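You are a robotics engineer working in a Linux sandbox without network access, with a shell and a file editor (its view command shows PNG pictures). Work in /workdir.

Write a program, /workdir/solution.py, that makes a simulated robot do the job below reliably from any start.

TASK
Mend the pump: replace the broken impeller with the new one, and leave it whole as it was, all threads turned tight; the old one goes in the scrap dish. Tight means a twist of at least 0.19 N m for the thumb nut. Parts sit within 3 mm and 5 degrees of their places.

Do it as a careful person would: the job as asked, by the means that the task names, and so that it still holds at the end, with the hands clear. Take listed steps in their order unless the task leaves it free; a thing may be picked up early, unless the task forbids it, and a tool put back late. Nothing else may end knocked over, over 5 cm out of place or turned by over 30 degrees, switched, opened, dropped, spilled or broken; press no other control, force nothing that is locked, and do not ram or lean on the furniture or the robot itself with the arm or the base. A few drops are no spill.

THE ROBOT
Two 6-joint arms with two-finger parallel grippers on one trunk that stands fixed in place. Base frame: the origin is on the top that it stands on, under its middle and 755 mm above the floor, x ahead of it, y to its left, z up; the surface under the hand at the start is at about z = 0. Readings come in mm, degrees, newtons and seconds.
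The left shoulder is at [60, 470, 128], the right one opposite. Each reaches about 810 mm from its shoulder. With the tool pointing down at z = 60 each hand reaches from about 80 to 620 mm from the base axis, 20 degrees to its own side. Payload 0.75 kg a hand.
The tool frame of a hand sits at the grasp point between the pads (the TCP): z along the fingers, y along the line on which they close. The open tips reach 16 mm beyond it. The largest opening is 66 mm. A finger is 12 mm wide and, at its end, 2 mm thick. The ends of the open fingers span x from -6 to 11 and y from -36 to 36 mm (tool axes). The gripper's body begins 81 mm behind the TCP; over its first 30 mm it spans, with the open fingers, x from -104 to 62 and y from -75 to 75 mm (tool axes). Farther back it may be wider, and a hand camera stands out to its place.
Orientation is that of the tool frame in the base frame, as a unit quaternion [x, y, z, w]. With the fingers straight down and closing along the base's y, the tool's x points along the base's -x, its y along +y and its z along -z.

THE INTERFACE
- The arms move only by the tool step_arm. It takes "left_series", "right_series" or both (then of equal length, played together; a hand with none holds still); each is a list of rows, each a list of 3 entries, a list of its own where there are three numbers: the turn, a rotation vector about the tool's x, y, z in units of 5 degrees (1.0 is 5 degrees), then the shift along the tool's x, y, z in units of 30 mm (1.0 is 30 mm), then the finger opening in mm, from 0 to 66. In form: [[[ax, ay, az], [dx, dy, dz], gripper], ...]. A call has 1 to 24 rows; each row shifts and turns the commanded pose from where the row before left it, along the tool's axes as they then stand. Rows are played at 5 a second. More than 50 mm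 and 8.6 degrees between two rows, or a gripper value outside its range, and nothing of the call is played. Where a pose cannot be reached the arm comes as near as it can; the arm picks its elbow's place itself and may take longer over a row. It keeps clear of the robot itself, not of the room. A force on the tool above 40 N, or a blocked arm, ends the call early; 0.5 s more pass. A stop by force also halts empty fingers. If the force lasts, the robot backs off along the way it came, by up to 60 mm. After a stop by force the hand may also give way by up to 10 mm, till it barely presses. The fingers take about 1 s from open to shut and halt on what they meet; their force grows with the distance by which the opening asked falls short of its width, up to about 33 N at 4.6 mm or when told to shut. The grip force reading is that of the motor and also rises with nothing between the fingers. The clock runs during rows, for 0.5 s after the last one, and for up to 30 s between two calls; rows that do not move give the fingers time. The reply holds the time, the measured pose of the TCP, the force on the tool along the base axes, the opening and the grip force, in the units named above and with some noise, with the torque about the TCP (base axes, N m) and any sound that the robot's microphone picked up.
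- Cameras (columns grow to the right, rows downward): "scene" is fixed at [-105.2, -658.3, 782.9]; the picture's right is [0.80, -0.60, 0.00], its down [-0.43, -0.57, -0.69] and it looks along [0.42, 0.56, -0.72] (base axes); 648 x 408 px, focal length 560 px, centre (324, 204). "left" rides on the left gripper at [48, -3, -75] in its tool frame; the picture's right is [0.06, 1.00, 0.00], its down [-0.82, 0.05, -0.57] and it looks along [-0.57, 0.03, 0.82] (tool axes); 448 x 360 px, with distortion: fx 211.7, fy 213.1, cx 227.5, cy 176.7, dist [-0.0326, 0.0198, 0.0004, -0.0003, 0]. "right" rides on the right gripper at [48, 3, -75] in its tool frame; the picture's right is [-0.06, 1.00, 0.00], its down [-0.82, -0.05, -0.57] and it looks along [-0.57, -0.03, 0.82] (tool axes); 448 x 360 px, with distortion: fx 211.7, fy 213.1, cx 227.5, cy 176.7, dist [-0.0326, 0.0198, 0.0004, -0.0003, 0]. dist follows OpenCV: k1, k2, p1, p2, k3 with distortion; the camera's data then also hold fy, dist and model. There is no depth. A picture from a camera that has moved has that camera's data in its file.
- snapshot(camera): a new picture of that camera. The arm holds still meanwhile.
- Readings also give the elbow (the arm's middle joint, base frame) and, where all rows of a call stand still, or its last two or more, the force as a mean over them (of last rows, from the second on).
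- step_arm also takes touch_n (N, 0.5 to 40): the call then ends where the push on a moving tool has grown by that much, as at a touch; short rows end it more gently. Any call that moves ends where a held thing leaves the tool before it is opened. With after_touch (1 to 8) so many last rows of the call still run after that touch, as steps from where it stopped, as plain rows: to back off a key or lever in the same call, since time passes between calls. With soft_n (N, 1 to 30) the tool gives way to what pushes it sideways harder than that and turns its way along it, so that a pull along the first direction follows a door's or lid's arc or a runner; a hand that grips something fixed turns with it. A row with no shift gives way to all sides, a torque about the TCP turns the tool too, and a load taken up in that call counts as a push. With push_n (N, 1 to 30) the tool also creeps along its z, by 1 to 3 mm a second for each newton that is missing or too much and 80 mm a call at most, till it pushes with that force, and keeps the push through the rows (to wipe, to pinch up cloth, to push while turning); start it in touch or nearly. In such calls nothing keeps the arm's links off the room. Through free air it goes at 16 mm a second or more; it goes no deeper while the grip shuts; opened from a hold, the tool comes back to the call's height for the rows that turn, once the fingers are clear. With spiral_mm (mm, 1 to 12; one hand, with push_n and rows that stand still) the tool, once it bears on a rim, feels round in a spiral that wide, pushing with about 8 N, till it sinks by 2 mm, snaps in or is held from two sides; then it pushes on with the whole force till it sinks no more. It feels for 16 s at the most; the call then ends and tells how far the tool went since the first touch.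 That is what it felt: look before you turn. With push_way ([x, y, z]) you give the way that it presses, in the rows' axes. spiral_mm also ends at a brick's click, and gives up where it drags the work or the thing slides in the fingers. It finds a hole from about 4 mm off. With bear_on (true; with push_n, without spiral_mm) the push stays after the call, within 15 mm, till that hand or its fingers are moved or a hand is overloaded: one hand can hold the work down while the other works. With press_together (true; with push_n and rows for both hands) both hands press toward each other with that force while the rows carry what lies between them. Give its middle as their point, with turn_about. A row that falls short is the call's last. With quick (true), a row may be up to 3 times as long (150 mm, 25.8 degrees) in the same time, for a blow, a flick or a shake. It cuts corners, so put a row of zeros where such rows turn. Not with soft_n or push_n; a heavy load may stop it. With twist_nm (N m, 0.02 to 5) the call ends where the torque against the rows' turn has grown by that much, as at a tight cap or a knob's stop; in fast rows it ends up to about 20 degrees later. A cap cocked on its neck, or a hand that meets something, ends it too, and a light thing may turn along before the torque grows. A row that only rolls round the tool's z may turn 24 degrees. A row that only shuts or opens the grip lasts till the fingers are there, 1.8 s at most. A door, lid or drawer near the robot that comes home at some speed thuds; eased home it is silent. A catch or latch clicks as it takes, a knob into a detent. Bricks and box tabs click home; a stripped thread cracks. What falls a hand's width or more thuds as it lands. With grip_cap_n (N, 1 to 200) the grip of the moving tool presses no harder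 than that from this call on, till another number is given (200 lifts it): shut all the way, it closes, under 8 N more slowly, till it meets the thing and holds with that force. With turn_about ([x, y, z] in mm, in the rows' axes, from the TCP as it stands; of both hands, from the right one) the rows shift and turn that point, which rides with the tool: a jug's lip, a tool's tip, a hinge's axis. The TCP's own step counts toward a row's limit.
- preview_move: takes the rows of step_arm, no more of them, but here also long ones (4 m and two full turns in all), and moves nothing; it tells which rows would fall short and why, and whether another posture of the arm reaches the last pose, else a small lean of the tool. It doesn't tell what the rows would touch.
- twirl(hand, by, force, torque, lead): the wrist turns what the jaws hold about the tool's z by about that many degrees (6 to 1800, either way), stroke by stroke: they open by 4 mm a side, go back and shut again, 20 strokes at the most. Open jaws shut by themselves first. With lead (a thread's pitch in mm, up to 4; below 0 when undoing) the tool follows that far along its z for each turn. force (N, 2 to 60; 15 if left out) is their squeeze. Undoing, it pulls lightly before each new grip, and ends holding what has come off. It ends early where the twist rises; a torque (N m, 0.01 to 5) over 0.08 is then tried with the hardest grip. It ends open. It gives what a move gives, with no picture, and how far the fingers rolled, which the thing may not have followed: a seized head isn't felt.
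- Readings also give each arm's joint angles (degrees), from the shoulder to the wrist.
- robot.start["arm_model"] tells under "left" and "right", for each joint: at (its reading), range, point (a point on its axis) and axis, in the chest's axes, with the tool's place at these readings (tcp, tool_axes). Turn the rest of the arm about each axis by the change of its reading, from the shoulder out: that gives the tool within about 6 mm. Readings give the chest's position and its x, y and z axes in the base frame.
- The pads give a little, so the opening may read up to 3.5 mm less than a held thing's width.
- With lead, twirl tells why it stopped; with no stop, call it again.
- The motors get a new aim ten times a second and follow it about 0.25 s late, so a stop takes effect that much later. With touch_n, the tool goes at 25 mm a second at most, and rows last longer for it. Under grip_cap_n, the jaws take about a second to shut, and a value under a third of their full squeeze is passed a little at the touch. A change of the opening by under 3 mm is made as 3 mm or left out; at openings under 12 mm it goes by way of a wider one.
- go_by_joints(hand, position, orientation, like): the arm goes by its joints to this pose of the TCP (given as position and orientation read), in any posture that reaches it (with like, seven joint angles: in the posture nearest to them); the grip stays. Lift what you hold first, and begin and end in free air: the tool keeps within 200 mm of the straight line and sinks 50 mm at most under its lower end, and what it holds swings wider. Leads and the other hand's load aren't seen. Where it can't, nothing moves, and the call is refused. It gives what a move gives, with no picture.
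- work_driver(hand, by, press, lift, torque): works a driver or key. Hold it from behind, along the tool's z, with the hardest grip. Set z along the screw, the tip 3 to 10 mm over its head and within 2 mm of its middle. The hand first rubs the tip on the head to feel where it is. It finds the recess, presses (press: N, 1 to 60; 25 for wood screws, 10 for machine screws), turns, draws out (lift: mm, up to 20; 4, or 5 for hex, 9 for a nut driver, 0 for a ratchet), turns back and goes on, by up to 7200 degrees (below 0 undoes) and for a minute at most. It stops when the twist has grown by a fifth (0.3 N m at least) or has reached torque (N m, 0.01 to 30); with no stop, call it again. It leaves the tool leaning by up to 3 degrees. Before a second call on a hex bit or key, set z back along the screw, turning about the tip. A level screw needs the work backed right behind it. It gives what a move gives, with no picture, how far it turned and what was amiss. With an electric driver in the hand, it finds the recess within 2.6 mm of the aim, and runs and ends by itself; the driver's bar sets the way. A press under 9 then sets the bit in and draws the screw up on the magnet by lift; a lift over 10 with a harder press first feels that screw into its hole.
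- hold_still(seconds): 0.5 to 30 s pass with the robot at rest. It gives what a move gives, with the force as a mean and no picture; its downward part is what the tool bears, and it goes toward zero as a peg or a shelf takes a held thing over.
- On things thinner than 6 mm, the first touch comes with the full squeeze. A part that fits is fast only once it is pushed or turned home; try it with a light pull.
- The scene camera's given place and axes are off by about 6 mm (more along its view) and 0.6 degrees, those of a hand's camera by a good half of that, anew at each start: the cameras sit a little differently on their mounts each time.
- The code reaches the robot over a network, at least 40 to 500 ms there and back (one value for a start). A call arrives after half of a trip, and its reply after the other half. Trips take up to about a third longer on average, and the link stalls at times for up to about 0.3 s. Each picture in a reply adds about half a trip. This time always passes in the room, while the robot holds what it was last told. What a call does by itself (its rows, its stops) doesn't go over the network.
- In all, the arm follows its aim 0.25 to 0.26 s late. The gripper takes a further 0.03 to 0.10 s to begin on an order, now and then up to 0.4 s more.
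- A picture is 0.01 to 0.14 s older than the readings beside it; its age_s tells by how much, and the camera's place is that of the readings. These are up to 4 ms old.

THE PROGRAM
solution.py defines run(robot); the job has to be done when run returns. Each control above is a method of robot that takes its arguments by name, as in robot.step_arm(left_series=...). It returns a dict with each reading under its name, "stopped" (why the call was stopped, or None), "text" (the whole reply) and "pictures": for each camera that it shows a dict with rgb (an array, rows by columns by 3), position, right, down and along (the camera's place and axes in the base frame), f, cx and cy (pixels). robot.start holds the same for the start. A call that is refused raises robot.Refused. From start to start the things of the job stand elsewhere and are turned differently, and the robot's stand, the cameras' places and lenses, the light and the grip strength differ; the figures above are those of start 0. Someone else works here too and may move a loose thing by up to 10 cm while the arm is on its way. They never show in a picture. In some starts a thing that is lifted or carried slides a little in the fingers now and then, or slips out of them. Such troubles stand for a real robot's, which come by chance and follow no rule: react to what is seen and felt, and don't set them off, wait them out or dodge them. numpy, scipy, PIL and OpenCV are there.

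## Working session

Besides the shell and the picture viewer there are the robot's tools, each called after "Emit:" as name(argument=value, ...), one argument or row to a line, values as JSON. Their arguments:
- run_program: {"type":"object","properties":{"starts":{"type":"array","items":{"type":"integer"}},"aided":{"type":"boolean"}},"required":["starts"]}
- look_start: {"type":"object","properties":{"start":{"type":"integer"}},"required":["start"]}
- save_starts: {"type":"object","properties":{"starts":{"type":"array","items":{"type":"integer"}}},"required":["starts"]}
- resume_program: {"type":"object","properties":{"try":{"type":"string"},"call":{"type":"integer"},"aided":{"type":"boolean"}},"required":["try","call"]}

Start 0 reads:
time: 0.0
left_position: [300.0, 470.3, 319.1]
left_orientation: [0.0, 1.0, -0.001, -0.004]
left_contact_force: [0.6, 0.0, 0.2]
left_ft_torque: [0.0, -0.02, 0.03]
left_grip_width: 66.0
left_gripper_force: 0.1
left_joint angles: [-0.1, -19.6, 0.0, 92.6, 0.1, 107.6, -0.2]
left_elbow: [14.9, 470.0, 431.1]
right_position: [342.0, -468.6, 322.5]
right_orientation: [-0.001, 1.0, 0.0, -0.004]
right_contact_force: [-0.3, 0.7, 0.1]
right_ft_torque: [0.03, 0.06, 0.0]
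right_grip_width: 66.0
right_gripper_force: 0.1
right_joint angles: [0.2, -11.8, 0.0, 84.7, 0.0, 107.6, 0.1]
right_elbow: [56.9, -470.0, 434.0]
chest position: [0.0, -0.2, 128.0]
chest axes: [[1.0, 0.0004, 0.0], [-0.0004, 1.0, 0.0], [0.0, 0.0, 1.0]]
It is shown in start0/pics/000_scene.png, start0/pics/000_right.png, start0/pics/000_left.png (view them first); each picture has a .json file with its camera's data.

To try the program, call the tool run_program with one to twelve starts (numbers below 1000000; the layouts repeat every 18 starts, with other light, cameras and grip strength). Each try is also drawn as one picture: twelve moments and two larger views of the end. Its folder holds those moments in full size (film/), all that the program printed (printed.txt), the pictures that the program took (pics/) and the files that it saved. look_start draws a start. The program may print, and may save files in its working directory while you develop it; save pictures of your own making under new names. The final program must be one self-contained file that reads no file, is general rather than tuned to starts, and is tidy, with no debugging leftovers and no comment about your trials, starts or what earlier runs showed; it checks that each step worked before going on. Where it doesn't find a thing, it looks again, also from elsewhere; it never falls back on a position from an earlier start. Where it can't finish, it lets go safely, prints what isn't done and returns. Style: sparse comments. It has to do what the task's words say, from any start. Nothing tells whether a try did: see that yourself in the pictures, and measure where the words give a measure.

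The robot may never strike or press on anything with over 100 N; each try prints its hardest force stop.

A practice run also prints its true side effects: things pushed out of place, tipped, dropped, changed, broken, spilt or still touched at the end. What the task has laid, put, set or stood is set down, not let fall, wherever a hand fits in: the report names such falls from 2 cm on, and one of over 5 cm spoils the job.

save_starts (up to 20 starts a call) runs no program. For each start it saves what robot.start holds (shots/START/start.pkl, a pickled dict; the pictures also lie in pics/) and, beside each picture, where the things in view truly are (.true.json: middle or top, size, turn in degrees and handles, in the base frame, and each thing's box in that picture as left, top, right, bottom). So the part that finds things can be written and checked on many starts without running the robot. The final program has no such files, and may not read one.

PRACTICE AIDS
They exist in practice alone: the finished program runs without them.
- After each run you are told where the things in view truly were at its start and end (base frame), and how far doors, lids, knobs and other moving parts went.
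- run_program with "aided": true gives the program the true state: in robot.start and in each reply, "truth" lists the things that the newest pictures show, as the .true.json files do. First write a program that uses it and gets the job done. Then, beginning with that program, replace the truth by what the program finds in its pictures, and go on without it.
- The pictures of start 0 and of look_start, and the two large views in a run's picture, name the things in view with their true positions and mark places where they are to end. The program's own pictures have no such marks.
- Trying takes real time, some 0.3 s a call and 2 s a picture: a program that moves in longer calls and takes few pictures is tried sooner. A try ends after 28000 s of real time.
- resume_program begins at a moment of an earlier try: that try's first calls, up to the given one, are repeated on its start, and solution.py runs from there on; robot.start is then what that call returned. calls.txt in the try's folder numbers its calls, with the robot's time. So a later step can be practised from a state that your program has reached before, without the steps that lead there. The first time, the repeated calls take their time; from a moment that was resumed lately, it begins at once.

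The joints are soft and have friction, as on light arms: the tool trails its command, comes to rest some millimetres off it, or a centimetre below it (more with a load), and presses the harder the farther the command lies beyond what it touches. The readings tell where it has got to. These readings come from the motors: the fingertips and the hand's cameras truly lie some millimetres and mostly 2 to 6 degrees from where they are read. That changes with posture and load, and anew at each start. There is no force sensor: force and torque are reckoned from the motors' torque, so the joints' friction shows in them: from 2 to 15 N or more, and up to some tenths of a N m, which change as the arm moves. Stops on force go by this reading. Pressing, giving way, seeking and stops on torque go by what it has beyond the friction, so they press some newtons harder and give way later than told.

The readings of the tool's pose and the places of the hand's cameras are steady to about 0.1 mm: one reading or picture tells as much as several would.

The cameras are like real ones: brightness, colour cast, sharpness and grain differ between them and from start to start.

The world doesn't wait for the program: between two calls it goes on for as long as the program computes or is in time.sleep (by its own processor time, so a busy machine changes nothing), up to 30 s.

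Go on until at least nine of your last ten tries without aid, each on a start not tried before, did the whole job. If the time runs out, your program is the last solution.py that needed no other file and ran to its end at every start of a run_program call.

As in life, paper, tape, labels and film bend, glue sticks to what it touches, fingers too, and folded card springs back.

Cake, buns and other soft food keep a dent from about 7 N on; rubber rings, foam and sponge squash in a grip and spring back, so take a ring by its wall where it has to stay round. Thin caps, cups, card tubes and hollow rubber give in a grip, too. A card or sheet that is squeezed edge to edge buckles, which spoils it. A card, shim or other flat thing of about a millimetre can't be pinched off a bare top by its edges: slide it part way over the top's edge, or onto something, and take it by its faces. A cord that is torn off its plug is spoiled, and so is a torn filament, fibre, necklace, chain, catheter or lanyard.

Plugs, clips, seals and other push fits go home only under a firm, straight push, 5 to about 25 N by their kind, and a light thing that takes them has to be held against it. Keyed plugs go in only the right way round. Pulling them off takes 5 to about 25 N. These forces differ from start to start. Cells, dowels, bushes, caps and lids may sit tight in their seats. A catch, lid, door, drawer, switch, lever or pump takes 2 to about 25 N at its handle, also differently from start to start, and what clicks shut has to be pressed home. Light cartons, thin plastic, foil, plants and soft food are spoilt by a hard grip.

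```bash
cd /workdir; ls -laR . | head -50; for f in start0/pics/*.json; do echo $f; cat $f; echo; done; nproc; free -g; python3 -V; pip list 2>/dev/null
```

```text
.:
total 16
drwxr-xr-x  4 agent agent 4096 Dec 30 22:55 .
drwxr-xr-x 22 root  root  4096 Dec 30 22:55 ..
drwxr-xr-x  2 agent agent 4096 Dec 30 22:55 pics
drwxr-xr-x  3 agent agent 4096 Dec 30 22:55 start0

./pics:
total 8
drwxr-xr-x 2 agent agent 4096 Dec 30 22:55 .
drwxr-xr-x 4 agent agent 4096 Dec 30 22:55 ..

./start0:
total 12
drwxr-xr-x 3 agent agent 4096 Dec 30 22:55 .
drwxr-xr-x 4 agent agent 4096 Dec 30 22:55 ..
drwxr-xr-x 2 agent agent 4096 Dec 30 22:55 pics

./start0/pics:
total 852
drwxr-xr-x 2 agent agent   4096 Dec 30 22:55 .
drwxr-xr-x 3 agent agent   4096 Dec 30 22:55 ..
-rw-r--r-- 1 agent agent    274 Jan  1  1970 000_left.json
-rw-r--r-- 1 agent agent 199197 Jan  1  1970 000_left.png
-rw-r--r-- 1 agent agent    275 Jan  1  1970 000_right.json
-rw-r--r-- 1 agent agent 203895 Jan  1  1970 000_right.png
-rw-r--r-- 1 agent agent    195 Jan  1  1970 000_scene.json
-rw-r--r-- 1 agent agent 444424 Jan  1  1970 000_scene.png
start0/pics/000_left.json
{"position": [252.9, 467.5, 395.0], "right": [-0.0594, 0.9982, -0.0011], "down": [0.8222, 0.0495, 0.567], "along": [0.5661, 0.0328, -0.8237], "f": 211.7, "cx": 227.5, "cy": 176.7, "fy": 213.1, "dist": [-0.0326, 0.0198, 0.0004, -0.0003, 0], "model": "radial", "age_s": 0.047}
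start0/pics/000_right.json
{"position": [295.5, -466.0, 397.1], "right": [0.0581, 0.9983, -0.0003], "down": [0.8217, -0.0476, 0.5681], "along": [0.567, -0.0332, -0.823], "f": 211.7, "cx": 227.5, "cy": 176.7, "fy": 213.1, "dist": [-0.0326, 0.0198, 0.0004, -0.0003, 0], "model": "radial", "age_s": 0.026}
start0/pics/000_scene.json
{"position": [-105.2, -658.3, 782.9], "right": [0.7995, -0.6006, 0.0], "down": [-0.432, -0.575, -0.6948], "along": [0.4173, 0.5555, -0.7192], "f": 560.5, "cx": 324.0, "cy": 204.0, "age_s": 0.066}
2
               total        used        free      shared  buff/cache   available
Mem:               3           0           3           0           0           3
Swap:              0           0           0
Python 3.13.15
```

View /workdir/start0/pics/000_scene.png

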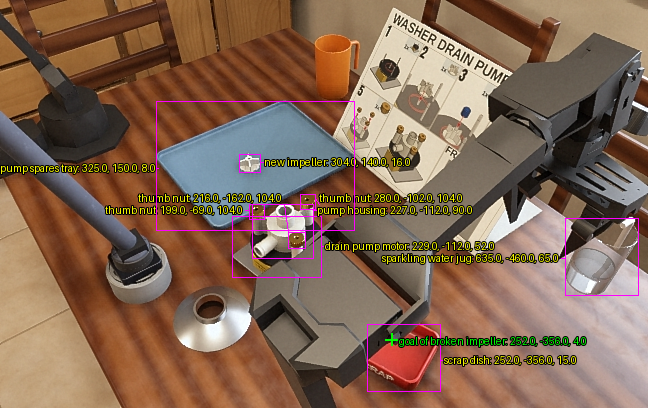

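View /workdir/start0/pics/000_right.png

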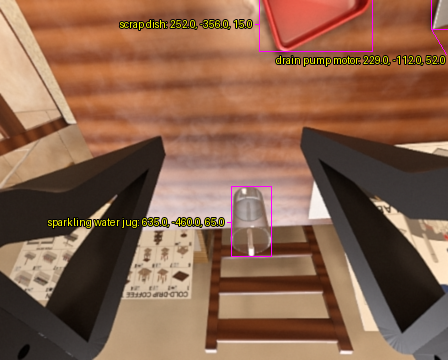

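View /workdir/start0/pics/000_left.png

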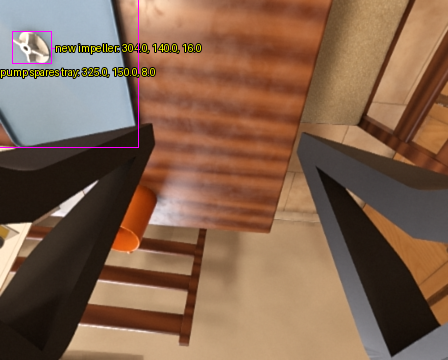

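Emit:
save_starts(
  starts=[0,1,2,3,4,5,6,7,8,9,10,11,12,13,14,15,16,17],
)

```text
shots/0: start.pkl, pics/000_scene.true.json, pics/000_right.true.json, pics/000_left.true.json
shots/1: start.pkl, pics/000_scene.true.json, pics/000_right.true.json, pics/000_left.true.json
shots/2: start.pkl, pics/000_scene.true.json, pics/000_right.true.json, pics/000_left.true.json
shots/3: start.pkl, pics/000_scene.true.json, pics/000_right.true.json, pics/000_left.true.json
shots/4: start.pkl, pics/000_scene.true.json, pics/000_right.true.json, pics/000_left.true.json
shots/5: start.pkl, pics/000_scene.true.json, pics/000_right.true.json, pics/000_left.true.json
shots/6: start.pkl, pics/000_scene.true.json, pics/000_right.true.json, pics/000_left.true.json
shots/7: start.pkl, pics/000_scene.true.json, pics/000_right.true.json, pics/000_left.true.json
shots/8: start.pkl, pics/000_scene.true.json, pics/000_right.true.json, pics/000_left.true.json
shots/9: start.pkl, pics/000_scene.true.json, pics/000_right.true.json, pics/000_left.true.json
shots/10: start.pkl, pics/000_scene.true.json, pics/000_right.true.json, pics/000_left.true.json
shots/11: start.pkl, pics/000_scene.true.json, pics/000_right.true.json, pics/000_left.true.json
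shots/12: start.pkl, pics/000_scene.true.json, pics/000_right.true.json, pics/000_left.true.json
shots/13: start.pkl, pics/000_scene.true.json, pics/000_right.true.json, pics/000_left.true.json
shots/14: start.pkl, pics/000_scene.true.json, pics/000_right.true.json, pics/000_left.true.json
shots/15: start.pkl, pics/000_scene.true.json, pics/000_right.true.json, pics/000_left.true.json
shots/16: start.pkl, pics/000_scene.true.json, pics/000_right.true.json, pics/000_left.true.json
shots/17: start.pkl, pics/000_scene.true.json, pics/000_right.true.json, pics/000_left.true.json
```

```bash
cd /workdir; python3 -c "
import numpy, scipy, PIL, cv2
print(numpy.__version__, scipy.__version__, PIL.__version__, cv2.__version__)
try:
    import matplotlib; print(matplotlib.__version__)
except Exception as e: print(e)
"; which gcc g++ cc; ls -R shots | head -30
```

```text
2.3.5 1.16.1 12.3.0 4.12.0
No module named 'matplotlib'
shots:
0
1
10
11
12
13
14
15
16
17
2
3
4
5
6
7
8
9

shots/0:
pics
start.pkl

shots/0/pics:
000_left.json
000_left.png
000_left.true.json
000_right.json
000_right.pngwhich: no gcc in (/usr/local/sbin:/usr/local/bin:/usr/sbin:/usr/bin:/sbin:/bin)
which: no g++ in (/usr/local/sbin:/usr/local/bin:/usr/sbin:/usr/bin:/sbin:/bin)
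which: no cc in (/usr/local/sbin:/usr/local/bin:/usr/sbin:/usr/bin:/sbin:/bin)
```

```bash
cd /workdir; cat shots/0/pics/000_scene.true.json; echo; python3 -c "
import pickle
d=pickle.load(open('shots/0/start.pkl','rb'))
for k,v in d.items():
    if k=='pictures':
        for c,p in v.items(): print(c,{a:(b if a!='rgb' else b.shape) for a,b in p.items()})
    else: print(k,':',v)
"
python3 -c "
from PIL import Image
for g in range(3):
    W=Image.new('RGB',(648*2,408*3))
    for i in range(6):
        W.paste(Image.open(f'shots/{g*6+i}/pics/000_scene.png'),((i%2)*648,(i//2)*408))
    W.save(f'pics/scenes{g}.png')
"
```

```text
{"time_s": 0.0, "things": [{"name": "drain pump motor", "centre": [229.0, -112.0, 52.0], "size": [150.0, 136.0, 103.0], "yaw": -79.0, "tilt": 0, "foot_top_z": [0.0, 103.0], "box": [232, 216, 321, 277]}, {"name": "new impeller", "centre": [304.0, 140.0, 16.0], "size": [42.0, 42.0, 20.0], "yaw": 155.0, "tilt": 0, "foot_top_z": [6.0, 26.0], "box": [239, 154, 260, 172]}, {"name": "pump housing", "centre": [227.0, -112.0, 90.0], "size": [112.0, 126.0, 68.0], "yaw": -79.0, "tilt": 0, "foot_top_z": [56.0, 124.0], "box": [252, 204, 313, 258]}, {"name": "thumb nut", "centre": [280.0, -102.0, 104.0], "size": [25.0, 25.0, 16.0], "yaw": -79.0, "tilt": 0, "foot_top_z": [96.0, 112.0], "box": [300, 194, 315, 209]}, {"name": "thumb nut", "centre": [199.0, -69.0, 104.0], "size": [25.0, 25.0, 16.0], "yaw": -79.0, "tilt": 0, "foot_top_z": [96.0, 112.0], "box": [249, 204, 264, 219]}, {"name": "thumb nut", "centre": [216.0, -162.0, 104.0], "size": [25.0, 25.0, 16.0], "yaw": -79.0, "tilt": 0, "foot_top_z": [96.0, 112.0], "box": [288, 232, 305, 248]}, {"name": "pump scrap", "top": [252.0, -356.0, 4.0], "size": [122.0, 92.0], "yaw": -69.0}, {"name": "scrap dish", "centre":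 [252.0, -356.0, 15.0], "size": [130.0, 100.0, 30.0], "yaw": -69.0, "tilt": 0, "foot_top_z": [0.0, 30.0], "box": [367, 324, 440, 391]}, {"name": "sparkling water jug", "centre": [635.0, -460.0, 65.0], "size": [115.0, 72.0, 130.0], "yaw": 0.0, "tilt": 0, "foot_top_z": [0.0, 130.0], "handles": [[685.0, -460.0, 75.0]], "box": [565, 218, 638, 295]}, {"name": "pump spares tray", "centre": [325.0, 150.0, 8.0], "size": [270.0, 340.0, 16.0], "yaw": -90.0, "tilt": 0, "foot_top_z": [0.0, 16.0], "box": [156, 101, 354, 230]}]}
stopped : None
text : time: 0.0
left_position: [300.0, 470.3, 319.1]
left_orientation: [0.0, 1.0, -0.001, -0.004]
left_contact_force: [0.6, 0.0, 0.2]
left_ft_torque: [0.0, -0.02, 0.03]
left_grip_width: 66.0
left_gripper_force: 0.1
left_joint angles: [-0.1, -19.6, 0.0, 92.6, 0.1, 107.6, -0.2]
left_elbow: [14.9, 470.0, 431.1]
right_position: [342.0, -468.6, 322.5]
right_orientation: [-0.001, 1.0, 0.0, -0.004]
right_contact_force: [-0.3, 0.7, 0.1]
right_ft_torque: [0.03, 0.06, 0.0]
right_grip_width: 66.0
right_gripper_force: 0.1
right_joint angles: [0.2, -11.8, 0.0, 84.7, 0.0, 107.6, 0.1]
right_elbow: [56.9, -470.0, 434.0]
chest position: [0.0, -0.2, 128.0]
chest axes: [[1.0, 0.0004, 0.0], [-0.0004, 1.0, 0.0], [0.0, 0.0, 1.0]]
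time : 0.0
left_position : [300.0, 470.3, 319.1]
left_orientation : [0.0, 1.0, -0.001, -0.004]
left_contact_force : [0.6, 0.0, 0.2]
left_ft_torque : [0.0, -0.02, 0.03]
left_grip_width : 66.0
left_gripper_force : 0.1
left_joint angles : [-0.1, -19.6, 0.0, 92.6, 0.1, 107.6, -0.2]
left_elbow : [14.9, 470.0, 431.1]
right_position : [342.0, -468.6, 322.5]
right_orientation : [-0.001, 1.0, 0.0, -0.004]
right_contact_force : [-0.3, 0.7, 0.1]
right_ft_torque : [0.03, 0.06, 0.0]
right_grip_width : 66.0
right_gripper_force : 0.1
right_joint angles : [0.2, -11.8, 0.0, 84.7, 0.0, 107.6, 0.1]
right_elbow : [56.9, -470.0, 434.0]
chest position : [0.0, -0.2, 128.0]
chest axes : [[1.0, 0.0004, 0.0], [-0.0004, 1.0, 0.0], [0.0, 0.0, 1.0]]
scene {'position': array([-105.2, -658.3,  782.9]), 'right': array([ 0.7995, -0.6006,  0.    ]), 'down': array([-0.432 , -0.575 , -0.6948]), 'along': array([ 0.4173,  0.5555, -0.7192]), 'f': 560.5, 'cx': 324.0, 'cy': 204.0, 'age_s': 0.066, 'rgb': (408, 648, 3)}
right {'position': array([ 295.5, -466. ,  397.1]), 'right': array([ 5.810e-02,  9.983e-01, -3.000e-04]), 'down': array([ 0.8217, -0.0476,  0.5681]), 'along': array([ 0.567 , -0.0332, -0.823 ]), 'f': 211.7, 'cx': 227.5, 'cy': 176.7, 'fy': 213.1, 'dist': array([-0.0326,  0.0198,  0.0004, -0.0003,  0.    ]), 'model': 'radial', 'age_s': 0.026, 'rgb': (360, 448, 3)}
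left {'position': array([252.9, 467.5, 395. ]), 'right': array([-0.0594,  0.9982, -0.0011]), 'down': array([0.8222, 0.0495, 0.567 ]), 'along': array([ 0.5661,  0.0328, -0.8237]), 'f': 211.7, 'cx': 227.5, 'cy': 176.7, 'fy': 213.1, 'dist': array([-0.0326,  0.0198,  0.0004, -0.0003,  0.    ]), 'model': 'radial', 'age_s': 0.047, 'rgb': (360, 448, 3)}
arm_model : {'left': {'at': [-0.12, -19.64, 0.01, 92.55, 0.07, 107.64, -0.18], 'range': [[-175.0, 175.0], [-104.0, 70.0], [0.0, 0.0], [2.0, 178.0], [-175.0, 175.0], [-105.0, 126.0], [-175.0, 175.0]], 'point': [[60.0, 470.0, -48.0], [60.0, 470.0, 0.0], [60.0, 470.0, 0.0], [15.2, 469.9, 302.6], [206.4, 470.3, 361.4], [302.0, 470.5, 390.8], [301.0, 470.4, 286.0]], 'axis': [[0.0, 0.0, -1.0], [-0.0022, 1.0, 0.0], [0.0, 0.0, 0.0], [-0.0022, 1.0, 0.0], [-0.9558, -0.0021, -0.2939], [-0.0018, 1.0, -0.0012], [0.0096, 0.0012, 1.0]], 'slides': [False, False, False, False, False, False, False], 'tcp': [300.1, 470.3, 191.0], 'tool_axes': [[-1.0, 0.0006, 0.0088], [0.0006, 1.0, -0.0012], [-0.0088, -0.0012, -1.0]]}, 'right': {'at': [0.19, -11.84, 0.0, 84.73, 0.03, 107.61, 0.06], 'range': [[-175.0, 175.0], [-104.0, 70.0], [0.0, 0.0], [2.0, 178.0], [-175.0, 175.0], [-105.0, 126.0], [-175.0, 175.0]], 'point': [[60.0, -470.0, -48.0], [60.0, -470.0, 0.0], [60.0, -470.0, 0.0], [56.7, -470.0, 305.9], [247.9, -469.4, 364.7], [343.5, -469.1, 394.1], [342.6, -469.0, 289.4]], 'axis': [[0.0, 0.0, 1.0], [-0.0033, 1.0, 0.0], [0.0, 0.0, 0.0], [-0.0033, 1.0, 0.0], [0.9557, 0.0031, 0.2942], [-0.0035, 1.0, 0.0005], [-0.0086, 0.0005, -1.0]], 'slides': [False, False, False, False, False, False, False], 'tcp': [341.8, -469.0, 194.4], 'tool_axes': [[-1.0, -0.0017, 0.0078], [-0.0017, 1.0, 0.0005], [-0.0078, 0.0005, -1.0]]}}
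```

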